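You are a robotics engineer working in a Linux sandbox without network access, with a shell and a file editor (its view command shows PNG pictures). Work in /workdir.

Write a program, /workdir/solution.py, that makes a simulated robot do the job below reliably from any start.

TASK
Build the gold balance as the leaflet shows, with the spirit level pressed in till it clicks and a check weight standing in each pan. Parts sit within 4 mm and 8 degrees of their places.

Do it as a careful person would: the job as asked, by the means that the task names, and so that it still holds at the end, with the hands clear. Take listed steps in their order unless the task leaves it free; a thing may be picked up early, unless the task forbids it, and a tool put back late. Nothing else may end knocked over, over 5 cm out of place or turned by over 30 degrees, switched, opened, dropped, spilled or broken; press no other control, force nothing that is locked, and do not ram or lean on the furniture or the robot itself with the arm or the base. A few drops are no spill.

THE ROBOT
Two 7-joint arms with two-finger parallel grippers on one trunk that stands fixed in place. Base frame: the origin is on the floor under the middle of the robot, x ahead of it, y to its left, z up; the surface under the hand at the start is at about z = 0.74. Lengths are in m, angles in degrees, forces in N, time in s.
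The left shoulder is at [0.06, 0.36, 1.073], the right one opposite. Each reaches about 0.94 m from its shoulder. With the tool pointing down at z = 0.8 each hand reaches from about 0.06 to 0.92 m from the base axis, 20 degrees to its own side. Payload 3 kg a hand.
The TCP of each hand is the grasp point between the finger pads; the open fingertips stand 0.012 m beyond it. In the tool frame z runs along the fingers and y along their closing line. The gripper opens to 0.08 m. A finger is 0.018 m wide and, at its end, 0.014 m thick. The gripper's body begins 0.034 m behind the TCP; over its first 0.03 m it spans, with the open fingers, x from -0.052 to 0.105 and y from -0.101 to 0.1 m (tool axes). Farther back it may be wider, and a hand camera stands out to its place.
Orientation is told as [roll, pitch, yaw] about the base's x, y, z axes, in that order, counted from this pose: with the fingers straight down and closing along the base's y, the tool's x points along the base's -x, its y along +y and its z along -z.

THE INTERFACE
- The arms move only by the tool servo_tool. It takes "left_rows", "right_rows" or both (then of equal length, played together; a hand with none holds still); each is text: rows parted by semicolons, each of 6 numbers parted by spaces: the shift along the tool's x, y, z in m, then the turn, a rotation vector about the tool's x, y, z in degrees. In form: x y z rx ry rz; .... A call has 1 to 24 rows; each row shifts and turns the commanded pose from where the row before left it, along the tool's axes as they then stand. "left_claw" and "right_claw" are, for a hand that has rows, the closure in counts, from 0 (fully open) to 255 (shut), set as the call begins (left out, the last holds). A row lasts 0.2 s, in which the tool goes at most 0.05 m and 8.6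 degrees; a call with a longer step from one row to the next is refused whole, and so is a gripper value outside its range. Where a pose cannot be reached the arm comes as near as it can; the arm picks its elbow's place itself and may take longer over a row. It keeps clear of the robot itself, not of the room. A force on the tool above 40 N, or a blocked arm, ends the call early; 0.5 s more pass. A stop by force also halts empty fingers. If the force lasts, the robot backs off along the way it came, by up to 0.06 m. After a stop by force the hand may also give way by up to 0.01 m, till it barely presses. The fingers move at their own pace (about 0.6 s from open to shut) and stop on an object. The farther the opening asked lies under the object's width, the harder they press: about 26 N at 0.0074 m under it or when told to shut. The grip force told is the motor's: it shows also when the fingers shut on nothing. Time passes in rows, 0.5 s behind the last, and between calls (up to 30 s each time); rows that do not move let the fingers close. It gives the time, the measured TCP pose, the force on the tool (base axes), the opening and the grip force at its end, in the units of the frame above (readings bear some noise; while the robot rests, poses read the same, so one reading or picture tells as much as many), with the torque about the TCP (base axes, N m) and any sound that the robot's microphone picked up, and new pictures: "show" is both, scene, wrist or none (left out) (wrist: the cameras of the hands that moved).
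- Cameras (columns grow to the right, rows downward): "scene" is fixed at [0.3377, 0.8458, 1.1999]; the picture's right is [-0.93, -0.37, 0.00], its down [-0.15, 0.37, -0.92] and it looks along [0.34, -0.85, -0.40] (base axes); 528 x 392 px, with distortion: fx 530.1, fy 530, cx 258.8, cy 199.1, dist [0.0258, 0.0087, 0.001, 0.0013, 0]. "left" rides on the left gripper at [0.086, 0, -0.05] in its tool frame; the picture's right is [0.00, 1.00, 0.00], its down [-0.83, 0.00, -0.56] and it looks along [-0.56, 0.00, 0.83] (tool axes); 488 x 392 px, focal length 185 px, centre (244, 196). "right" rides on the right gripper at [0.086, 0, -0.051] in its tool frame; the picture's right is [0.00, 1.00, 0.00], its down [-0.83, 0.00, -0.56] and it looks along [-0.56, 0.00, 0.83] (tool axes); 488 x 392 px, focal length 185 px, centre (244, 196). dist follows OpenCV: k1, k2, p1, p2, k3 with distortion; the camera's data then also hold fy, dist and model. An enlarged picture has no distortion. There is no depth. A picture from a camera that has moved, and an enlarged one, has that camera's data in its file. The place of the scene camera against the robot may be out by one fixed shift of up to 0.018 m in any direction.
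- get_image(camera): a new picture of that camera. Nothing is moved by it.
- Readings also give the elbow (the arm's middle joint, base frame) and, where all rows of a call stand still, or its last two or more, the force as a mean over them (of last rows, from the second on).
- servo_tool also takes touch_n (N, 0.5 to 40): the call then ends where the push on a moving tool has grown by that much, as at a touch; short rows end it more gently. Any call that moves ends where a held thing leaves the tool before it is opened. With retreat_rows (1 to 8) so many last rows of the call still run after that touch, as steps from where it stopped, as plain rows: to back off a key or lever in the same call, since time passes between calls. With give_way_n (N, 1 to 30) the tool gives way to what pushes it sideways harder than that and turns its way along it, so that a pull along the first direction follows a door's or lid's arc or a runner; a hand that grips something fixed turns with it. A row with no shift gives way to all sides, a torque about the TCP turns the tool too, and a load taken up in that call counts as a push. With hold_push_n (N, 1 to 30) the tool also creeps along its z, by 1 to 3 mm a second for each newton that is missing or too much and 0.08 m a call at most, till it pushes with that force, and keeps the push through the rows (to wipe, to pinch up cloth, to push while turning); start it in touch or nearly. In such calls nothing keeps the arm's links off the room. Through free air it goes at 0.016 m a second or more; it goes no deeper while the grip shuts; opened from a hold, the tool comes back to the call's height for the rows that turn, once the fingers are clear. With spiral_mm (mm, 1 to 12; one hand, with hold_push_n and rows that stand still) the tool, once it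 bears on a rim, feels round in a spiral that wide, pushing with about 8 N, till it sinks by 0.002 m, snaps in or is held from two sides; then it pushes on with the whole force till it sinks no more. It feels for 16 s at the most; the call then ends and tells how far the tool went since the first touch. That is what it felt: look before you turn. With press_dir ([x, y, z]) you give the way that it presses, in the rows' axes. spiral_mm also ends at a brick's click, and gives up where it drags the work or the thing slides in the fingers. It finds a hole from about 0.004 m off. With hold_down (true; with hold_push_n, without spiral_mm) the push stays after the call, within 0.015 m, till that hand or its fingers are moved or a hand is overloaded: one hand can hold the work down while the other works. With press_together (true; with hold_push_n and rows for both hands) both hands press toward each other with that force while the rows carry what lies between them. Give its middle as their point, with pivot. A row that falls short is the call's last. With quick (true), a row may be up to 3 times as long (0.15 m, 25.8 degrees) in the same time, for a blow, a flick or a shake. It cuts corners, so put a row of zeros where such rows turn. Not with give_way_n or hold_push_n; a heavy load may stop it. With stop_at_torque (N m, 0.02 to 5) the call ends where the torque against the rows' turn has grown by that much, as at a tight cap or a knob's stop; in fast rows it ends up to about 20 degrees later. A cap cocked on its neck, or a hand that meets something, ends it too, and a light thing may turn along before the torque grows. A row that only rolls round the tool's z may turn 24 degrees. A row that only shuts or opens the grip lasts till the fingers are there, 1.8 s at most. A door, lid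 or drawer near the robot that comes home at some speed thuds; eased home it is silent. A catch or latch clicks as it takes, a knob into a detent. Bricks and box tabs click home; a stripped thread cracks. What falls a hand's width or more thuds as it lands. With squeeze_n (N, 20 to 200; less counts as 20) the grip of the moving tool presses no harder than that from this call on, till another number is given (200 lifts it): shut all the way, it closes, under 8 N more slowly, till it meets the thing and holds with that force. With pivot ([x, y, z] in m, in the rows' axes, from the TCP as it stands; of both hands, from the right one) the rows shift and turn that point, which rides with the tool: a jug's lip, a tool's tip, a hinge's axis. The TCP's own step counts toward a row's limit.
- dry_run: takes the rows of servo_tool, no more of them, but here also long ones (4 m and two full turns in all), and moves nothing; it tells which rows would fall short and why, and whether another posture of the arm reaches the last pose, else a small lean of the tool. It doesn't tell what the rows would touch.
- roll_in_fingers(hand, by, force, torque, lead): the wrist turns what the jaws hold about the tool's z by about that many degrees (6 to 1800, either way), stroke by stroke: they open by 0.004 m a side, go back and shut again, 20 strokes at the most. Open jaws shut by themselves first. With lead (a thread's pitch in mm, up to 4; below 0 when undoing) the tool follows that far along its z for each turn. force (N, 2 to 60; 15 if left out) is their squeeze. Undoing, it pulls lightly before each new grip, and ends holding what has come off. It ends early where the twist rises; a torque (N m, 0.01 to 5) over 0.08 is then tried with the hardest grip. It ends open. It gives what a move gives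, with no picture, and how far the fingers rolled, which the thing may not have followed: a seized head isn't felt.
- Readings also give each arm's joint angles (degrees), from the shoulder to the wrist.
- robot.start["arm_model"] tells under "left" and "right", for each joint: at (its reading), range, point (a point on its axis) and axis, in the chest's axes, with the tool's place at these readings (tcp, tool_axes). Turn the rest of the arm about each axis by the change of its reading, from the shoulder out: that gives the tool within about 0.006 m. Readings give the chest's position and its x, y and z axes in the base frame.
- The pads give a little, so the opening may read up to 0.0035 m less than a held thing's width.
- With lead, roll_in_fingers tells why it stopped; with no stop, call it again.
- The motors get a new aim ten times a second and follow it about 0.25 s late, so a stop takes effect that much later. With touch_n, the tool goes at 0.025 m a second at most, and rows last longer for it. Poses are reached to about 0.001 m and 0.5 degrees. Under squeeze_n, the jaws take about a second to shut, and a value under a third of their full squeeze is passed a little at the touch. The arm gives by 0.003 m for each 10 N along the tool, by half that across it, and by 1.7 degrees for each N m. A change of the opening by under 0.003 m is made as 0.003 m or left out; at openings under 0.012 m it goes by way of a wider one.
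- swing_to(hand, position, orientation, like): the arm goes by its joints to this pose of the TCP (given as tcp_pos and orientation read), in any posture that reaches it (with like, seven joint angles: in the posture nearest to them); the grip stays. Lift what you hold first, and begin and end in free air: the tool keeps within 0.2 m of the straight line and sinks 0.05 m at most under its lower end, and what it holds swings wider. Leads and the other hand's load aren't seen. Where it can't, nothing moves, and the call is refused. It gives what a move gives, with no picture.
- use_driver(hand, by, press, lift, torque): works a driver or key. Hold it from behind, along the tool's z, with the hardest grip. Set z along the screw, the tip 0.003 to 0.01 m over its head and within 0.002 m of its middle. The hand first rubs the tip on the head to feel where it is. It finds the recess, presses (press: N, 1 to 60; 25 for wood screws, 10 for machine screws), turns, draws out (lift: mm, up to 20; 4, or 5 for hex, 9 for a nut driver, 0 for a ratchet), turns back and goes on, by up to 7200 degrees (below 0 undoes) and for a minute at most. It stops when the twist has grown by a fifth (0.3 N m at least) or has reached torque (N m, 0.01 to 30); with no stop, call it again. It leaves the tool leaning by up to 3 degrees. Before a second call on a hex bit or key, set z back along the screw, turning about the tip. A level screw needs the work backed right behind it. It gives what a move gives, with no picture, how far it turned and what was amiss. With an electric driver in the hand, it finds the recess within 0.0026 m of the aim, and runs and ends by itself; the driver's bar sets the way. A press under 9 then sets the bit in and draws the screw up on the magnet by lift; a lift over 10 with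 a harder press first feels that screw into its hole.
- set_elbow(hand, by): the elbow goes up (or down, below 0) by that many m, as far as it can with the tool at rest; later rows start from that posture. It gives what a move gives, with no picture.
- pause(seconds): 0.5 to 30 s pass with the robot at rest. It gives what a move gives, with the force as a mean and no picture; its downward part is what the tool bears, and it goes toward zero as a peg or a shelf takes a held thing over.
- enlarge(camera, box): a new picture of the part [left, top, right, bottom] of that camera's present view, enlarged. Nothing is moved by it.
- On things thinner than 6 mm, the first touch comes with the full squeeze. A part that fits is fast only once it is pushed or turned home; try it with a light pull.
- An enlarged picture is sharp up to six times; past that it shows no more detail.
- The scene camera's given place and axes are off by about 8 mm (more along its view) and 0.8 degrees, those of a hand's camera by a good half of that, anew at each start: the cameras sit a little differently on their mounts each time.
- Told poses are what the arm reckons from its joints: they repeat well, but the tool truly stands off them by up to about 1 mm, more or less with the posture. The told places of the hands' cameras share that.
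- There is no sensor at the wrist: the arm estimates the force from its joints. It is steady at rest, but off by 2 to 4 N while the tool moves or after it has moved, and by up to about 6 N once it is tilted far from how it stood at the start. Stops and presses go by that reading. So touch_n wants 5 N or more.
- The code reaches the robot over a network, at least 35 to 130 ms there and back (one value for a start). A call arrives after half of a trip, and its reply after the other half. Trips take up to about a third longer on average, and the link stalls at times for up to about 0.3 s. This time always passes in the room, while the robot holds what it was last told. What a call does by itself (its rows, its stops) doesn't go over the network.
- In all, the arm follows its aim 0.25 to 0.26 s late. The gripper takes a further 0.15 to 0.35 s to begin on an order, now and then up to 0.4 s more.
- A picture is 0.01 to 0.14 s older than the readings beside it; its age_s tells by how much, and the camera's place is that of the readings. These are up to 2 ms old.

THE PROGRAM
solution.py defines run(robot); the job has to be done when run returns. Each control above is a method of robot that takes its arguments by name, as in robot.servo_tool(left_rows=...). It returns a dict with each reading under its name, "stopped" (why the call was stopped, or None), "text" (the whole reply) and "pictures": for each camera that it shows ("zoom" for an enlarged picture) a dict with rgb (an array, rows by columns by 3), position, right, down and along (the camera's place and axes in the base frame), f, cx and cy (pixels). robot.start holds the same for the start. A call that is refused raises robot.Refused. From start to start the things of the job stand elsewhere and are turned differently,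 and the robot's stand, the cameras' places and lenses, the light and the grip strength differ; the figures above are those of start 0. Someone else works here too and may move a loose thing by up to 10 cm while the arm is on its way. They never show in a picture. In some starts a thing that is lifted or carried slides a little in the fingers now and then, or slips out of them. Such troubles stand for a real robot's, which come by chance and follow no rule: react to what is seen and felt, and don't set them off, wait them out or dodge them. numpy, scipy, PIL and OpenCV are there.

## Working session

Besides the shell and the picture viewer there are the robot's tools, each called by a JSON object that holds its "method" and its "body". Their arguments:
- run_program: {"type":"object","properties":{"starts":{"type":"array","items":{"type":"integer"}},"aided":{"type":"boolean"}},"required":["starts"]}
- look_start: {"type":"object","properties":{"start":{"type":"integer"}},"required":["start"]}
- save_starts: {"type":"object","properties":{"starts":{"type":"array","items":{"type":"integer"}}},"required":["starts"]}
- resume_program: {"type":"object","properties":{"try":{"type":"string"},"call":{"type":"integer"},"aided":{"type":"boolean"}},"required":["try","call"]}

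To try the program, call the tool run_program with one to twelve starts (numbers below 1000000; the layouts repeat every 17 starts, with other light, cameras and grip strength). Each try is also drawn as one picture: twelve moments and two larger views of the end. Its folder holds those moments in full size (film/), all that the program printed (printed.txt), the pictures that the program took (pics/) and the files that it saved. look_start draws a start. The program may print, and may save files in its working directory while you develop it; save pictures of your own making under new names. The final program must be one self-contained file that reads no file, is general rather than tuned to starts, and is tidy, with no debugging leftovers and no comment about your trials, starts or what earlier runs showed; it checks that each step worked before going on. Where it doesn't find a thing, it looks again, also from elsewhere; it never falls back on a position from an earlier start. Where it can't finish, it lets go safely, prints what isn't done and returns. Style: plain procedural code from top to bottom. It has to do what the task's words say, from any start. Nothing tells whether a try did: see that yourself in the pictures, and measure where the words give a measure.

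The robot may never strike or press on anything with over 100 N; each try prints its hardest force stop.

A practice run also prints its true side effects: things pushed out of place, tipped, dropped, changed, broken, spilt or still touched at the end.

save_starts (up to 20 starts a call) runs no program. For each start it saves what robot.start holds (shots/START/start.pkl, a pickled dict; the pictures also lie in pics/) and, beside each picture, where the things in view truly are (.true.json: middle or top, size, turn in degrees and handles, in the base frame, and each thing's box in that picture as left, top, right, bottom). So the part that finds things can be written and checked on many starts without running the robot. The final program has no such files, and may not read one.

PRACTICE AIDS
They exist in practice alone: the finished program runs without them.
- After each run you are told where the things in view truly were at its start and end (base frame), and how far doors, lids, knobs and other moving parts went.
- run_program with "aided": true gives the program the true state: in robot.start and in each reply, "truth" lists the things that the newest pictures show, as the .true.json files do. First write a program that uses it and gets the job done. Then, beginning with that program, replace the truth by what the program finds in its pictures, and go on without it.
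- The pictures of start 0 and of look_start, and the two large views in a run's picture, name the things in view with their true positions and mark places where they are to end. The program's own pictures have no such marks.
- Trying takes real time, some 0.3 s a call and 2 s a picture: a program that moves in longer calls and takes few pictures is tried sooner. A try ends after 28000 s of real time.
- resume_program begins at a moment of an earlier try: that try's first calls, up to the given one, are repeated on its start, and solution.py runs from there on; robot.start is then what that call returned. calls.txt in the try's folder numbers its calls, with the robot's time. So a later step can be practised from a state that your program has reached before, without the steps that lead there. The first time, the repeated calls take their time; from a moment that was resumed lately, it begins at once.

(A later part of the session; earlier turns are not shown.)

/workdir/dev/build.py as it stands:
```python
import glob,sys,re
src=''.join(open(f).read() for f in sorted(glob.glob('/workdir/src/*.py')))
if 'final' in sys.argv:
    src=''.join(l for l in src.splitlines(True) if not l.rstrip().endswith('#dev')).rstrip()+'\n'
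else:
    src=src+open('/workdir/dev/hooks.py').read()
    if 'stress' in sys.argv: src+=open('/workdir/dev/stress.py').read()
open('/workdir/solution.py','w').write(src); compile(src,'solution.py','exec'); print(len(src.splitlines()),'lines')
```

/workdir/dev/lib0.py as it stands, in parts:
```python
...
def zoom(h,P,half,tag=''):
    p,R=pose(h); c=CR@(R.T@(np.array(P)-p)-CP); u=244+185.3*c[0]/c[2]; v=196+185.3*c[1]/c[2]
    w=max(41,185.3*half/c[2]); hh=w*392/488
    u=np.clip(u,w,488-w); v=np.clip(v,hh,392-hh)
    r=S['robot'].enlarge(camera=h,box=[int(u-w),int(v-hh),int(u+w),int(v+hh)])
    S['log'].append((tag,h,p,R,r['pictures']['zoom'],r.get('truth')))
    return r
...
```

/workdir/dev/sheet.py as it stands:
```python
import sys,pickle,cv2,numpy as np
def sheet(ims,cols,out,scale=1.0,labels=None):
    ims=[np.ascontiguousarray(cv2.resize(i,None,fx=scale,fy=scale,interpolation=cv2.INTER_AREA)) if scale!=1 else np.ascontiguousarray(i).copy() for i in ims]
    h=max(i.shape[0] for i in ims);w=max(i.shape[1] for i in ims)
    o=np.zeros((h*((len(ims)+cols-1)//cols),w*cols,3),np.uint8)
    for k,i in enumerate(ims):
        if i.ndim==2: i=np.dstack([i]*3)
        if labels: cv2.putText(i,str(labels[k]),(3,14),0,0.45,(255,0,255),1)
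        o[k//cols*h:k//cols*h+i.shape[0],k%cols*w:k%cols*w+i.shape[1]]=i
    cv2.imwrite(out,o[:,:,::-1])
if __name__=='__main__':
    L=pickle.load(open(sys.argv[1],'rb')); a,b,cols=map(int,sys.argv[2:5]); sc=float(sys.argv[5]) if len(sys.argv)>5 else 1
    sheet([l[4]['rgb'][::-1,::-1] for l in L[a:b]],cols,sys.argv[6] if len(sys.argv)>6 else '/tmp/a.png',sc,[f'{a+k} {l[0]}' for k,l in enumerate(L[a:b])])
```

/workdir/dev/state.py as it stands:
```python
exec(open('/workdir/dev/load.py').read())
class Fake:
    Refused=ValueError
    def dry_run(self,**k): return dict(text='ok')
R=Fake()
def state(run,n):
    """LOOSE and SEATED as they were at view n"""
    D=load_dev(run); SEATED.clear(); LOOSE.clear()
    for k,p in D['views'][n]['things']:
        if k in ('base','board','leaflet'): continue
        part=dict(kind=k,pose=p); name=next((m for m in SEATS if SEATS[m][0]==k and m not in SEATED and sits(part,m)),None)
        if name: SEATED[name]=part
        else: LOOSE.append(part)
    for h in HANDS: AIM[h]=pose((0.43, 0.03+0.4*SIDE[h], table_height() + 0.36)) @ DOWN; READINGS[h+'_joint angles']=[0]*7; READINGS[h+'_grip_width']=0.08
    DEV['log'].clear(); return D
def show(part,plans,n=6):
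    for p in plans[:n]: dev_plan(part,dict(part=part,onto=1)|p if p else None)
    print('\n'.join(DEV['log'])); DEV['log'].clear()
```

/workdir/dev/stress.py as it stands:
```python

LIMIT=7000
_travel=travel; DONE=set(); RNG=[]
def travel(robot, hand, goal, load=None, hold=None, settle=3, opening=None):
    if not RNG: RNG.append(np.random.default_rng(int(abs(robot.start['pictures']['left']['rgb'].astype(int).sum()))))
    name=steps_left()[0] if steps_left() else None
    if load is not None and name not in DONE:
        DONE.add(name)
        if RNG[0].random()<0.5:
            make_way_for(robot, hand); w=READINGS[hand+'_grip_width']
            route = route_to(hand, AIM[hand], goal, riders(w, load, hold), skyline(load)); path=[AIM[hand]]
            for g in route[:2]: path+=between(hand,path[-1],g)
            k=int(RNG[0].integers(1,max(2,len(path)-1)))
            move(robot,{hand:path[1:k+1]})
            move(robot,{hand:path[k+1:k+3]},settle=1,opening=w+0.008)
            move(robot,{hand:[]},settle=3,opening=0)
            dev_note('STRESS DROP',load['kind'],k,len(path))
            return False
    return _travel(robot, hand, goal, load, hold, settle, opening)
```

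{"method": "run_program", "body": {"starts": [105,106,108,111,112,113]}}

```text
start 105: the program ran to its end; ended at 765 s after 447 calls; force stops 0; side effects: none; picture: runs/020_start105/film.png
truly, at the start (base frame, m): balance pillar middle [0.796, -0.082, 0.783], turned -9.0 degrees; gold balance beam middle [0.505, -0.319, 0.76], turned 1.0 degrees; index plate middle [0.602, 0.152, 0.787], turned -90.0 degrees; red pointer middle [0.603, 0.222, 0.777], turned -90.0 degrees; guide post middle [0.745, 0.376, 0.749], turned 177.0 degrees; trim collar middle [0.725, 0.268, 0.754], turned 43.0 degrees; pan carrier middle [0.774, -0.244, 0.765], turned 47.0 degrees; brass pan middle [0.627, -0.423, 0.755], turned 1.0 degrees; check weight middle [0.51, -0.089, 0.764], turned -131.0 degrees; guide post middle [0.486, 0.067, 0.783], turned 118.0 degrees; trim collar middle [0.499, -0.026, 0.754], turned 93.0 degrees; pan carrier middle [0.776, -0.2, 0.765], turned 9.0 degrees; brass pan middle [0.703, -0.38, 0.761], turned 12.0 degrees; check weight middle [0.469, -0.102, 0.755], turned -86.0 degrees; spirit level middle [0.532, 0.202, 0.756], turned 135.0 degrees; balance job board middle [0.623, -0.038, 0.763], turned -90.0 degrees
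truly, at the end (base frame, m): balance pillar middle [0.805, -0.18, 0.75], turned 1.0 degrees; gold balance beam middle [0.505, -0.319, 0.76], turned 1.0 degrees; index plate middle [0.602, 0.152, 0.787], turned -90.0 degrees; red pointer middle [0.603, 0.222, 0.777], turned -90.0 degrees; guide post middle [0.745, 0.376, 0.749], turned 177.0 degrees; trim collar middle [0.725, 0.268, 0.754], turned 43.0 degrees; pan carrier middle [0.781, -0.285, 0.751], turned 87.0 degrees; brass pan middle [0.627, -0.423, 0.755], turned 1.0 degrees; check weight middle [0.51, -0.089, 0.764], turned -131.0 degrees; guide post middle [0.486, 0.067, 0.783], turned 118.0 degrees; trim collar middle [0.499, -0.026, 0.754], turned 93.0 degrees; pan carrier middle [0.793, -0.241, 0.747], turned -145.0 degrees; brass pan middle [0.703, -0.38, 0.761], turned 12.0 degrees; check weight middle [0.469, -0.102, 0.755], turned -86.0 degrees; spirit level middle [0.645, -0.038, 0.775], turned 141.0 degrees
The pillar slipped out of the fingers.
Not set in: pillar, left post, right post, index plate, beam, left collar, right collar, pointer, left carrier, right carrier, left pan, right pan, left weight, right weight.

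start 106: the program ran to its end; ended at 1123 s after 539 calls; force stops 0; side effects: none; picture: runs/020_start106/film.png
truly, at the start (base frame, m): balance pillar middle [0.73, 0.271, 0.792], turned 30.0 degrees; gold balance beam middle [0.563, 0.062, 0.768], turned -90.0 degrees; index plate middle [0.602, 0.252, 0.787], turned -90.0 degrees; red pointer middle [0.603, 0.322, 0.777], turned -90.0 degrees; guide post middle [0.777, 0.354, 0.774], turned -58.0 degrees; trim collar middle [0.504, 0.427, 0.754], turned -38.0 degrees; pan carrier middle [0.741, -0.236, 0.756], turned -122.0 degrees; brass pan middle [0.614, -0.294, 0.761], turned 37.0 degrees; check weight middle [0.545, -0.182, 0.764], turned 75.0 degrees; guide post middle [0.513, 0.179, 0.783], turned -115.0 degrees; trim collar middle [0.497, 0.338, 0.754], turned -180.0 degrees; pan carrier middle [0.732, -0.188, 0.756], turned 0.0 degrees; brass pan middle [0.496, 0.01, 0.761], turned 23.0 degrees; check weight middle [0.513, -0.101, 0.764], turned -65.0 degrees; spirit level middle [0.685, 0.418, 0.756], turned 154.0 degrees; balance job board middle [0.623, 0.062, 0.763], turned -90.0 degrees
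truly, at the end (base frame, m): balance pillar middle [0.684, 0.062, 0.801], turned -90.0 degrees; gold balance beam middle [0.678, 0.062, 0.838], turned -90.0 degrees; index plate middle [0.698, 0.062, 0.856], turned -90.0 degrees; red pointer middle [0.678, 0.062, 0.858], turned -70.0 degrees; guide post middle [0.678, -0.03, 0.793], turned -95.0 degrees; trim collar middle [0.678, 0.016, 0.846], turned -127.0 degrees; pan carrier middle [0.677, 0.153, 0.832], turned 102.0 degrees; brass pan middle [0.678, -0.03, 0.862], turned 61.0 degrees; check weight middle [0.678, -0.03, 0.877], turned 72.0 degrees; guide post middle [0.678, 0.154, 0.793], turned -149.0 degrees; trim collar middle [0.678, 0.108, 0.846], turned 178.0 degrees; brass pan middle [0.678, 0.153, 0.863], turned 41.0 degrees; check weight middle [0.678, 0.153, 0.877], turned -51.0 degrees; spirit level middle [0.645, 0.062, 0.775], turned 30.0 degrees
The balance is built.

start 108: the program ran to its end; ended at 1648 s after 899 calls; force stops 0; side effects: none; picture: runs/020_start108/film.png
truly, at the start (base frame, m): balance pillar middle [0.676, 0.174, 0.792], turned 26.0 degrees; gold balance beam middle [0.547, 0.253, 0.76], turned 81.0 degrees; index plate middle [0.605, 0.202, 0.787], turned -90.0 degrees; red pointer middle [0.603, 0.272, 0.777], turned -90.0 degrees; guide post middle [0.672, 0.391, 0.774], turned -119.0 degrees; trim collar middle [0.501, 0.116, 0.754], turned 107.0 degrees; pan carrier middle [0.767, 0.085, 0.753], turned -90.0 degrees; brass pan middle [0.608, -0.178, 0.761], turned -90.0 degrees; check weight middle [0.576, 0.037, 0.764], turned -116.0 degrees; guide post middle [0.718, 0.354, 0.783], turned -108.0 degrees; trim collar middle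 [0.598, 0.321, 0.754], turned 81.0 degrees; pan carrier middle [0.779, -0.156, 0.747], turned -54.0 degrees; brass pan middle [0.567, -0.098, 0.761], turned -167.0 degrees; check weight middle [0.456, -0.171, 0.749], turned 91.0 degrees; spirit level middle [0.785, 0.329, 0.748], turned 91.0 degrees; balance job board middle [0.623, 0.012, 0.763], turned -90.0 degrees
truly, at the end (base frame, m): balance pillar middle [0.684, 0.012, 0.801], turned -90.0 degrees; gold balance beam middle [0.678, 0.012, 0.838], turned 90.0 degrees; index plate middle [0.695, 0.012, 0.856], turned -90.0 degrees; red pointer middle [0.679, 0.012, 0.858], turned -71.0 degrees; guide post middle [0.678, -0.08, 0.793], turned 103.0 degrees; trim collar middle [0.678, 0.058, 0.846], turned 78.0 degrees; pan carrier middle [0.678, 0.104, 0.832], turned -87.0 degrees; brass pan middle [0.678, -0.08, 0.862], turned -85.0 degrees; check weight middle [0.679, 0.103, 0.878], turned -116.0 degrees; guide post middle [0.678, 0.104, 0.793], turned -152.0 degrees; trim collar middle [0.678, -0.033, 0.846], turned 67.0 degrees; pan carrier middle [0.678, -0.08, 0.832], turned -34.0 degrees; brass pan middle [0.679, 0.103, 0.863], turned -162.0 degrees; check weight middle [0.678, -0.079, 0.877], turned 53.0 degrees; spirit level middle [0.645, 0.012, 0.775], turned 129.0 degrees
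The pillar slipped out of the fingers.
The post slipped out of the fingers.
The post slipped out of the fingers.
The carrier slipped out of the fingers.
The balance is built.

start 111: the program ran to its end; ended at 1194 s after 567 calls; force stops 0; side effects: none; picture: runs/020_start111/film.png
truly, at the start (base frame, m): balance pillar middle [0.771, 0.159, 0.792], turned -95.0 degrees; gold balance beam middle [0.514, 0.275, 0.76], turned 100.0 degrees; index plate middle [0.602, 0.252, 0.787], turned -90.0 degrees; red pointer middle [0.603, 0.322, 0.777], turned -90.0 degrees; guide post middle [0.81, 0.385, 0.749], turned -86.0 degrees; trim collar middle [0.658, 0.229, 0.754], turned 30.0 degrees; pan carrier middle [0.683, -0.247, 0.756], turned 2.0 degrees; brass pan middle [0.483, -0.092, 0.761], turned -180.0 degrees; check weight middle [0.617, -0.298, 0.764], turned 18.0 degrees; guide post middle [0.553, 0.468, 0.749], turned 179.0 degrees; trim collar middle [0.561, 0.286, 0.754], turned 43.0 degrees; pan carrier middle [0.815, 0.119, 0.747], turned -93.0 degrees; brass pan middle [0.572, 0.032, 0.761], turned 169.0 degrees; check weight middle [0.504, 0.033, 0.764], turned -77.0 degrees; spirit level middle [0.597, 0.152, 0.756], turned 89.0 degrees; balance job board middle [0.623, 0.062, 0.763], turned -90.0 degrees
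truly, at the end (base frame, m): balance pillar middle [0.684, 0.062, 0.801], turned -90.0 degrees; gold balance beam middle [0.678, 0.062, 0.838], turned 90.0 degrees; index plate middle [0.694, 0.062, 0.856], turned -90.0 degrees; red pointer middle [0.678, 0.062, 0.858], turned -100.0 degrees; guide post middle [0.678, 0.155, 0.793], turned 168.0 degrees; trim collar middle [0.678, 0.108, 0.846], turned 77.0 degrees; pan carrier middle [0.678, -0.03, 0.832], turned 169.0 degrees; brass pan middle [0.678, -0.03, 0.862], turned -151.0 degrees; check weight middle [0.679, -0.03, 0.877], turned 42.0 degrees; guide post middle [0.678, -0.03, 0.793], turned 175.0 degrees; trim collar middle [0.678, 0.017, 0.846], turned 81.0 degrees; pan carrier middle [0.678, 0.154, 0.832], turned -34.0 degrees; brass pan middle [0.679, 0.154, 0.863], turned 166.0 degrees; check weight middle [0.679, 0.154, 0.877], turned -67.0 degrees; spirit level middle [0.645, 0.062, 0.775], turned 105.0 degrees
The balance is built.

start 112: the program ran to its end; ended at 1280 s after 604 calls; force stops 0; side effects: none; picture: runs/020_start112/film.png
truly, at the start (base frame, m): balance pillar middle [0.783, -0.111, 0.783], turned 53.0 degrees; gold balance beam middle [0.563, -0.038, 0.768], turned -90.0 degrees; index plate middle [0.602, 0.152, 0.787], turned -90.0 degrees; red pointer middle [0.603, 0.222, 0.777], turned -90.0 degrees; guide post middle [0.512, 0.283, 0.783], turned 118.0 degrees; trim collar middle [0.493, -0.062, 0.754], turned 15.0 degrees; pan carrier middle [0.78, -0.169, 0.747], turned -50.0 degrees; brass pan middle [0.535, -0.399, 0.761], turned 95.0 degrees; check weight middle [0.515, -0.1, 0.764], turned -79.0 degrees; guide post middle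 [0.511, 0.221, 0.783], turned 43.0 degrees; trim collar middle [0.565, 0.318, 0.754], turned -112.0 degrees; pan carrier middle [0.676, -0.357, 0.756], turned -5.0 degrees; brass pan middle [0.505, -0.304, 0.761], turned -118.0 degrees; check weight middle [0.744, -0.368, 0.764], turned -137.0 degrees; spirit level middle [0.462, 0.051, 0.748], turned 88.0 degrees; balance job board middle [0.623, -0.038, 0.763], turned -90.0 degrees
truly, at the end (base frame, m): balance pillar middle [0.684, -0.038, 0.801], turned -90.0 degrees; gold balance beam middle [0.678, -0.038, 0.838], turned -90.0 degrees; index plate middle [0.697, -0.038, 0.856], turned -90.0 degrees; red pointer middle [0.678, -0.038, 0.858], turned -71.0 degrees; guide post middle [0.678, -0.129, 0.793], turned 99.0 degrees; trim collar middle [0.678, 0.008, 0.846], turned 25.0 degrees; pan carrier middle [0.678, -0.129, 0.832], turned -169.0 degrees; brass pan middle [0.678, -0.128, 0.863], turned 113.0 degrees; check weight middle [0.678, 0.055, 0.877], turned -62.0 degrees; guide post middle [0.678, 0.054, 0.793], turned 58.0 degrees; trim collar middle [0.678, -0.083, 0.846], turned -57.0 degrees; pan carrier middle [0.678, 0.055, 0.832], turned 56.0 degrees; brass pan middle [0.678, 0.055, 0.862], turned -89.0 degrees; check weight middle [0.678, -0.127, 0.878], turned -114.0 degrees; spirit level middle [0.645, -0.038, 0.775], turned -180.0 degrees
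The carrier slipped out of the fingers.
The balance is built.

start 113: the program ran to its end; ended at 1478 s after 749 calls; force stops 0; side effects: none; picture: runs/020_start113/film.png
truly, at the start (base frame, m): balance pillar middle [0.902, 0.174, 0.783], turned -5.0 degrees; gold balance beam middle [0.604, 0.028, 0.76], turned 70.0 degrees; index plate middle [0.702, 0.152, 0.787], turned -90.0 degrees; red pointer middle [0.703, 0.222, 0.777], turned -90.0 degrees; guide post middle [0.684, 0.092, 0.783], turned 167.0 degrees; trim collar middle [0.597, 0.323, 0.754], turned 18.0 degrees; pan carrier middle [0.772, -0.249, 0.756], turned -145.0 degrees; brass pan middle [0.587, -0.353, 0.761], turned 147.0 degrees; check weight middle [0.818, -0.372, 0.764], turned 126.0 degrees; guide post middle [0.862, 0.26, 0.783], turned -170.0 degrees; trim collar middle [0.596, 0.199, 0.754], turned -135.0 degrees; pan carrier middle [0.853, -0.28, 0.756], turned -179.0 degrees; brass pan middle [0.688, -0.335, 0.761], turned 158.0 degrees; check weight middle [0.593, -0.148, 0.764], turned 55.0 degrees; spirit level middle [0.805, 0.328, 0.756], turned -94.0 degrees; balance job board middle [0.723, -0.038, 0.763], turned -90.0 degrees
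truly, at the end (base frame, m): balance pillar middle [0.784, -0.038, 0.801], turned -91.0 degrees; gold balance beam middle [0.778, -0.038, 0.838], turned 90.0 degrees; index plate middle [0.795, -0.037, 0.856], turned -91.0 degrees; red pointer middle [0.779, -0.037, 0.858], turned -129.0 degrees; guide post middle [0.778, 0.054, 0.793], turned 71.0 degrees; trim collar middle [0.778, -0.083, 0.846], turned -69.0 degrees; pan carrier middle [0.778, 0.054, 0.831], turned 67.0 degrees; brass pan middle [0.587, -0.353, 0.761], turned 147.0 degrees; check weight middle [0.818, -0.372, 0.764], turned 126.0 degrees; guide post middle [0.778, -0.13, 0.793], turned -142.0 degrees; trim collar middle [0.779, 0.009, 0.846], turned 139.0 degrees; pan carrier middle [0.853, -0.281, 0.756], turned -179.0 degrees; brass pan middle [0.688, -0.335, 0.761], turned 158.0 degrees; check weight middle [0.593, -0.148, 0.764], turned 55.0 degrees; spirit level middle [0.745, -0.038, 0.775], turned 159.0 degrees
Not set in: left carrier, right carrier, left pan, right pan, left weight, right weight.
```

View /workdir/runs/020_start105/film.png

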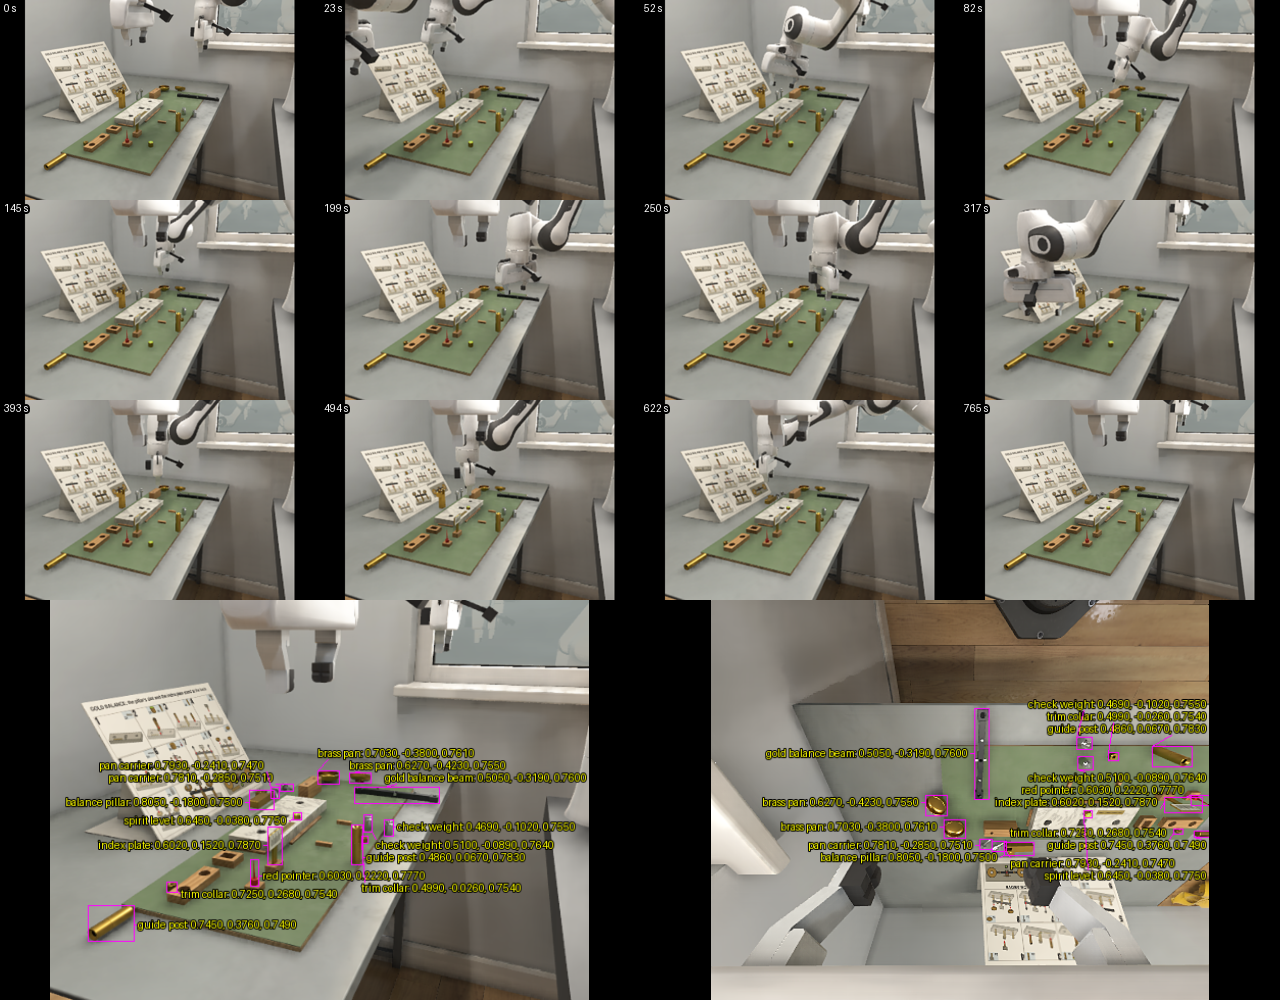

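```bash
cd /workdir; python - <<'E'
import re
for r in ('105','113'):
    L=[l.split() for l in open(f'runs/020_start{r}/calls.txt')]
    s=''.join({'servo_tool':'.','enlarge':'E','swing_to':'S','dry_run':'D','set_elbow':'b'}[l[3]] for l in L)
    print(r)
    for i in range(0,len(s),100): print('%4d %6s'%(i+1,L[i][1]),s[i:i+100])
E
ls runs/020_start113/pics | grep png | tail -50 | tr '\n' ' '
```

```text
105
   1    1.3 .S.S.EE.EE.EE.EE.EE.EE.EE.EE.EE.EE.EE.EE.S.E.E.E.E.E.E.E.S.E.E.E.E.Eb.E.E.E.E.E.E.E.E.E.E.E.E.E.E.E.
 101  187.0 E.E.E.E.Eb.Eb.E.E.E.E.E.E.E.E.S.E.E.E.E.E.E.E.E.E.E.E.E.E.E.E.E.E.E.S.EE.EE.EE.EE.EE.EE.EE.EE.EE.EE.
 201  369.2 EE.EE.S.E.E.E.S.EE.EE.EE.EE.EE.EE.EE.EE.EE.EE.EE.EE.S.E.E.ED.E...E.....E.E.E.....E.E.ED.E.....b.E.E.
 301  545.5 E.S.EE.EE.EE.EE.EE.EE.EE.EE.EE.EE.EE.EE.S.E.E.E.E.E.E.S.EE.EE.EE.EE.EE.EE.EE.EE.EE.EE.EE.EE.S.S.EE.E
 401  681.1 E.EE.EE.EE.EE.EE.EE.EE.EE.EE.EE.S.E.E.E.E.E.E.S
113
   1    1.3 .S.S.EE.EE.EE.EE.EE.EE.EE.EE.EE.EE.EE.EE.S.E.E.E.E.E.E.E.S.E.E.E.E.E.Eb.E.E.E.E.E.E.E.E.E.E.E.E.E.E.
 101  191.8 E.E.E.E.E.S.E.E.E.E.E.E.E.E.E.E.E.E.E.E.E.E.E.E.E.E.E.E.E.E.E.E.ED.E....E.....E.E.E.S.....S.E.E.ED.E
 201  439.4 ...E.....E.E.ED.E...E.....E.E.ED.E...E.....E.E.E.SD.E...E.....E.E.ED.E...E.....E.E.E.SD.E...E.....E.
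 301  636.2 E.ED..E..b..E.....E.E.ED..E...E.....E.E.E.SDD.E...E...E.....E.E.ED.E....E.....E.E.E.SD.E...E.....E.E
 401  833.6 .ED.E...E.....E.E.E.SDD.E...E.....E.E.ED.E...E.....E.E.E.SD.E...E.....E.E.E.S.EE.EE.EE.EE.EE.EE.EE.E
 501 1004.8 E.EE.EE.EE.EE.S.E.E.E.S.E.E.E.S.EE.EE.EE.EE.EE.EE.EE.EE.EE.EE.EE.EE.S.E.E.E.E.E.E.SD.E...E.....E.E.E
 601 1185.9 .SDD.E...E.....E.E.ED.E...E.....E.E.E.SD.E...E.....E.E.ED.E...E.....E.E.E.SDD.E...E.....E.E.ED.E....
 701 1384.5 E.....E.E.E.SD.E...E.....E.E.ED.E...E.....E.E.E.S
624_zoom.png 626_zoom.png 628_zoom.png 630_zoom.png 632_zoom.png 638_zoom.png 642_zoom.png 648_zoom.png 650_zoom.png 652_zoom.png 658_zoom.png 662_zoom.png 669_zoom.png 671_zoom.png 673_zoom.png 676_zoom.png 680_zoom.png 686_zoom.png 688_zoom.png 690_zoom.png 695_zoom.png 699_zoom.png 706_zoom.png 708_zoom.png 710_zoom.png 713_zoom.png 717_zoom.png 723_zoom.png 725_zoom.png 727_zoom.png 733_zoom.png 738_zoom.png 744_zoom.png 746_zoom.png 748_zoom.png 751_zoom.png 756_zoom.png 762_zoom.png 764_zoom.png 766_zoom.png 771_zoom.png 776_zoom.png 782_zoom.png 784_zoom.png 786_zoom.png 789_zoom.png 793_zoom.png 799_zoom.png 801_zoom.png 803_zoom.png 
```

```bash
cd /workdir && python - <<'E'
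import cv2,numpy as np,glob
def sheet(fs,out,cols=4,size=(366,294)):
    ims=[]
    for f in fs:
        im=cv2.resize(cv2.imread(f),size); cv2.putText(im,f.split('/')[-1][:3],(4,18),0,0.6,(255,0,255),2); ims.append(im)
    while len(ims)%cols: ims.append(ims[0]*0)
    cv2.imwrite(out,np.vstack([np.hstack(ims[i:i+cols]) for i in range(0,len(ims),cols)]))
fs=sorted(glob.glob('runs/020_start113/pics/*zoom.png')); sheet(fs[-12:],'/tmp/a.png')
fs=sorted(glob.glob('runs/020_start105/pics/*zoom.png')); 
n=[int(f.split('/')[-1][:3]) for f in fs]; print([x for x in n if x>280])
E
```

```text
[281, 283, 284, 289, 291, 293, 297, 301, 307, 309, 312, 318, 320, 322, 326, 334, 336, 338, 343, 344, 346, 347, 349, 350, 352, 353, 355, 356, 358, 359, 361, 362, 364, 365, 367, 368, 370, 371, 373, 374, 376, 377, 382, 384, 386, 388, 391, 393, 397, 398, 400, 401, 403, 404, 406, 407, 409, 410, 412, 413, 415, 416, 418, 419, 422, 423, 425, 426, 428, 429, 431, 432, 438, 439, 441, 442, 444, 445, 447, 448, 450, 451, 453, 454, 457, 458, 460, 461, 463, 464, 466, 467, 469, 470, 472, 473, 477, 480, 482, 484, 486, 488]
```

View /tmp/a.png

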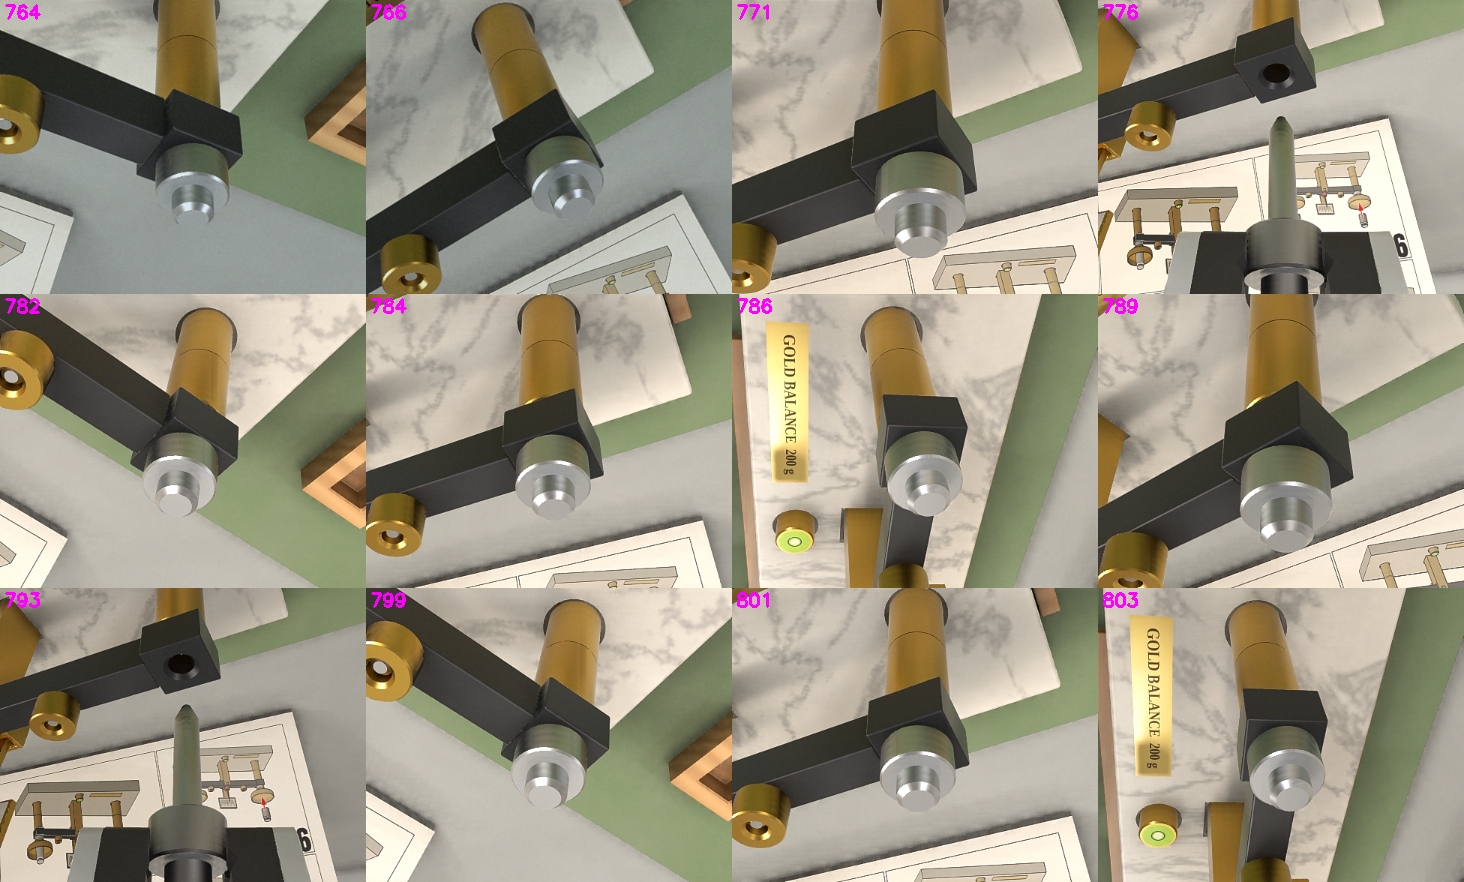

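```bash
cd /workdir && python - <<'E'
import cv2,numpy as np,glob
def sheet(fs,out,cols=5,size=(300,240)):
    ims=[]
    for f in fs:
        im=cv2.resize(cv2.imread(f),size); cv2.putText(im,f.split('/')[-1][:3],(4,18),0,0.6,(255,0,255),2); ims.append(im)
    while len(ims)%cols: ims.append(ims[0]*0)
    cv2.imwrite(out,np.vstack([np.hstack(ims[i:i+cols]) for i in range(0,len(ims),cols)]))
sheet(['runs/020_start105/pics/%03d_zoom.png'%n for n in (326,334,336,338,382,384,386,388,391,393,477,480,482,484,486,488,371,374,376,377)],'/tmp/a.png')
E
```

```text
(no output)
```

View /tmp/a.png

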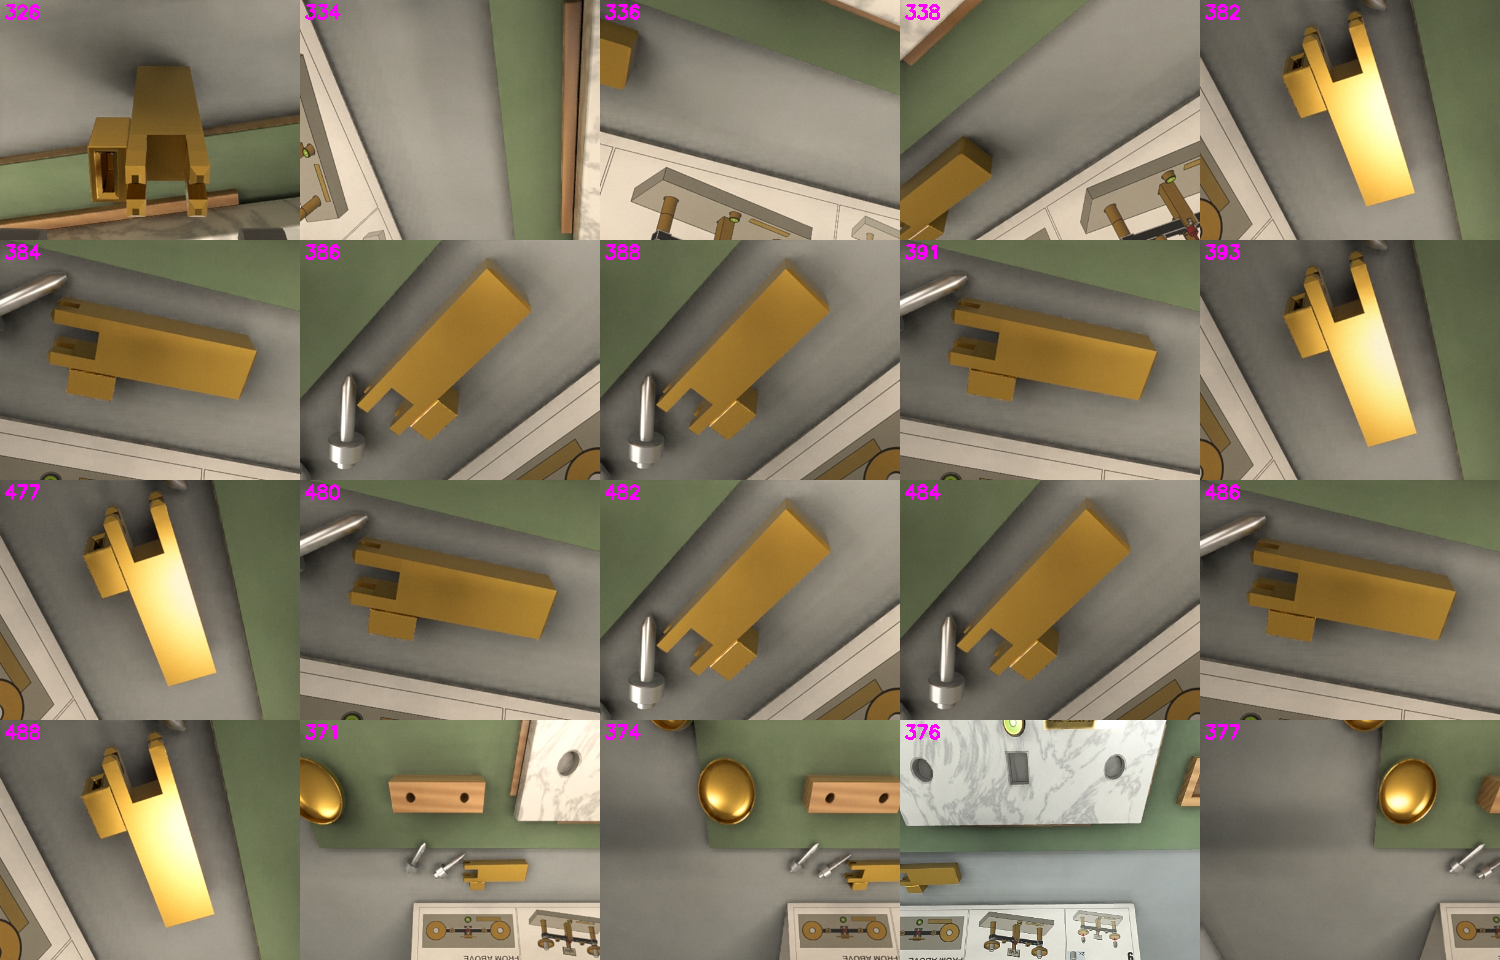

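```bash
cd /workdir && python - <<'E'
import glob,re,collections,numpy as np
st=collections.defaultdict(list)
for f in sorted(glob.glob('runs/01[2-8]*/log.txt')):
    for l in open(f):
        if l.startswith('off seat'):
            n=l[9:l.index('[')].strip(); v=list(map(float,re.findall(r'\[([^\]]*)\]',l)[0].split())); t=float(l.split()[-1])
            if t<15 and np.linalg.norm(v)<8: st[n].append(v+[t])
for k,v in st.items():
    v=np.array(v); print(k.ljust(14),len(v),'xy',np.sort(np.hypot(v[:,0],v[:,1]))[-3:].round(1),'z',np.sort(v[:,2])[[0,1,-2,-1]],'mean %.1f'%v[:,2].mean(),'tilt',np.sort(v[:,3])[-4:])
E
grep -h "located.*plate.* 8[56][0-9]\.[0-9]\] err" runs/01[4-8]*/log.txt | awk '{print $NF}' | sort | uniq -c; grep -h "located.*beam.* 83[0-9]\.[0-9]\] err" runs/01[4-8]*/log.txt | awk '{print $NF}' | sort | uniq -c; cat dev/t23.py; cat dev/load.py | head -60
```

```text
spirit level   81 xy [0.6 0.7 0.8] z [-1.23 -1.17  0.8   0.87] mean -0.3 tilt [0.77 0.79 0.96 0.97]
pillar         33 xy [0.7 0.9 1.1] z [-1.52 -1.44 -0.8  -0.58] mean -1.1 tilt [0.31 0.31 0.43 0.97]
left post      33 xy [0.8 0.8 1.5] z [-0.33 -0.16  0.53  0.57] mean 0.2 tilt [0.14 0.14 0.16 0.17]
right post     32 xy [0.8 0.9 1.1] z [-0.38 -0.29  0.54  0.62] mean 0.2 tilt [0.25 0.26 0.31 0.39]
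index plate    58 xy [2.4 2.6 2.6] z [-1.4  -0.88  1.5   1.53] mean 0.5 tilt [5.5 5.5 5.7 6.3]
beam           46 xy [1.  1.2 1.2] z [0.1  0.13 1.5  1.6 ] mean 0.8 tilt [2.6  2.61 2.73 2.82]
left collar    44 xy [1.3 1.4 1.5] z [-1.08 -0.92  0.92  1.2 ] mean -0.2 tilt [1.5  1.8  1.96 2.09]
right collar   42 xy [1.1 1.1 1.5] z [-0.87 -0.83  0.69  0.72] mean 0.1 tilt [1.08 1.09 1.21 1.86]
pointer        39 xy [0.9 1.1 1.3] z [-0.44 -0.43  0.83  0.94] mean 0.2 tilt [0.59 0.66 0.68 0.79]
left carrier   23 xy [1.3 1.6 2.3] z [-1.01 -0.93  0.16  0.25] mean -0.4 tilt [1.12 1.14 1.29 1.33]
right carrier  21 xy [1.5 1.6 1.8] z [-0.71 -0.43  0.97  1.09] mean 0.3 tilt [1.05 1.12 1.2  1.44]
left pan       33 xy [1.6 1.6 1.9] z [-0.76 -0.7   0.88  1.18] mean 0.0 tilt [0.71 0.91 0.92 0.99]
right pan      32 xy [1.4 1.7 1.9] z [-1.11 -0.96 -0.13  0.14] mean -0.5 tilt [0.52 0.58 0.69 0.81]
left weight    31 xy [1.6 1.7 2.1] z [0.04 0.06 1.68 1.93] mean 0.9 tilt [1.96 2.02 2.22 2.47]
right weight   31 xy [1.3 1.4 1.9] z [-0.02  0.16  1.11  1.22] mean 0.6 tilt [1.23 1.59 1.64 2.26]
      5 0/0
      3 1/0
      4 1/1
      1 1/2
      1 2/3
      2 3/2
      3 3/3
      1 3/4
      3 4/3
      5 4/4
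      5 0/0
      9 1/0
      1 177/0
      1 180/0
      6 2/0
"""planner coverage on the simulated drops: t23.py PART OF [index...]"""
exec(open('/workdir/dev/state.py').read())
O=pickle.load(open('/workdir/dev/drops.pkl','rb'))
_ld=functools.lru_cache(1)(load_dev)
def load_dev(run):
    D=_ld(run); MOUNT_FIX.update(D['fix']); ARM_FIX.update(D['arm']); FIXTURES.clear(); FIXTURES.update(D['fixtures']); return D
make_way_for=lambda *a:None
_s=open('/workdir/dev/drops.py').read(); exec(_s[_s.index('import mujoco'):_s.index('rng=np')])
def setup(o):
    state(o['run'],o['n']); part=LOOSE[o['index']]; part['pose']=tidied(o['kind'],o['pose']); MISSED.clear(); return part
def chain(o):
    part=setup(o); steps=[]
    for i in range(6):
        plan=plan_for_step(R,[part],o['name'])
        if not plan: return False,steps
        steps.append('%s%s%.0f'%('' if plan['part'] is part else plan['part']['kind']+':','F' if plan['onto'] else 'C' if 'out' in plan else 'S',plan['cost']))
        if plan['onto']: return True,steps
        end=plan['goal']@inv(plan['tilt'])
        if 'out' in plan:
            steps[-1]+='(l%.0f t%.0f)'%(degrees_between(plan['pick'][:3,2],-UP),degrees_between(end[:3,2],UP)); end=simulate(plan['part'],raised(end,0.0005),np.zeros(3),np.zeros(3))
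        plan['part']['pose']=tidied(plan['part']['kind'],end)
    return False,steps
if __name__=='__main__' and len(sys.argv)>2:
  k,of=int(sys.argv[1]),int(sys.argv[2]); idx=list(map(int,sys.argv[3:])) or range(len(O))
  for i in list(idx)[k::of]:
    o=O[i]
    if o['pose'][2,3]<0.7: print(i,o['kind'],'OFF TABLE'); continue
    t0=time.time(); ok,steps=chain(o); rel=apply(inv(FIXTURES['base'])@o['pose'],SHAPES[o['kind']]['middle'])*1000
    print(i,'ok' if ok else 'FAIL',o['kind'],rel.round().astype(int),'base x %.2f'%FIXTURES['base'][0,3],'tilt %.0f'%degrees_between(o['pose'][:3,2],UP),steps,'%.0fs'%(time.time()-t0),flush=True)
import glob,pickle,sys,os,time,json
sys.path.insert(0,'/workdir/dev')
from sheet import sheet
for _f in sorted(glob.glob('/workdir/src/*.py')): exec(compile(open(_f).read(),_f,'exec'))
exec(open('/workdir/dev/hooks.py').read())
np.set_printoptions(precision=2,suppress=True,linewidth=200)
def truth(s):
    seen={}
    for c in ['scene','left','right']:
        for t in json.load(open(f'/workdir/shots/{s%17}/pics/000_{c}.true.json'))['things']: seen[(t['name'],tuple(t['centre']))]=t
    return list(seen.values())
def true_base(s):
    return pose(np.array([t for t in truth(s) if t['name']=='red pointer'][0]['centre'])*[1,1,0]+[0.075,-0.26,0.773])
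NAMES={'balance pillar':'pillar','gold balance beam':'beam','index plate':'plate','red pointer':'pointer','guide post':'post','trim collar':'collar','pan carrier':'carrier','brass pan':'pan','check weight':'weight','spirit level':'level'}
def draw(view,things,scale=1,col=(255,0,255)):
    im=cv2.resize(view['rgb'],None,fx=scale,fy=scale,interpolation=cv2.INTER_CUBIC)
    for kind,T in things:
        p,t,b=outline(SHAPES[kind],apply(inv(T),camera_of(view)[:3,3]))
        for (u,v),k in zip((project(view,apply(T,p))+0.5)*scale-0.5,b):
            if abs(u)<5000 and abs(v)<5000: cv2.circle(im,(int(u*16),int(v*16)),14,col if k else (0,255,255),-1,cv2.LINE_AA,4)
    return im
def at_middle(kind,c,R=np.eye(4)):
    return pose(c)@R@pose(-SHAPES[kind]['middle'])
def calib_from(L,s):
    for h in HANDS:
        V=[make_view(h,l[4]) for l in L if l[0]=='calib' and l[1]==h]
        MOUNT_FIX[h]=np.eye(4)
        W=[make_view(h,l[4]) for l in L if l[0]=='survey' and l[1]==h]
        W=[v for v in W if in_picture(v,project(v,apply(true_base(s),np.array([[0,0.05 if h=='left' else -0.05,0]]))))[0]]
        z,m,g,M,res=solve_mount([V[2]]+V[:2]+V[3:]+W,true_base(s))
        idx=np.sort(M[:,0]); print(s,h,round(z*1000,2),round(m*1000,3),g[:3]*1000,np.degrees(g[3:6]),np.array([norm(np.median(res[idx==i],0)) for i in np.unique(idx)]))
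def load_run(s,fix=True):
    L=pickle.load(open(glob.glob(f'/workdir/runs/00[78]_start{s}/log.pkl')[0],'rb'))
    F=pickle.load(open('/workdir/dev/fixes.pkl','rb'))[s]
    for h in HANDS: MOUNT_FIX[h]=F[h] if fix else np.eye(4)
    return L
STARTS=[0,1,2,3,5,6,7,10,12,13,14,15,16]

def load_dev(run):
    D=pickle.load(open(f'/workdir/runs/{run}/dev.pkl','rb'))
    MOUNT_FIX.update(D['fix']); ARM_FIX.update(D['arm']); FIXTURES.clear(); FIXTURES.update(D['fixtures'])
    return D
def V(D,n):
    v=dict(D['views'][n]); v['rgb']=cv2.imdecode(v['rgb'],1); return v
```

```bash
cd /workdir && python dev/build.py
```

```text
2191 lines
```

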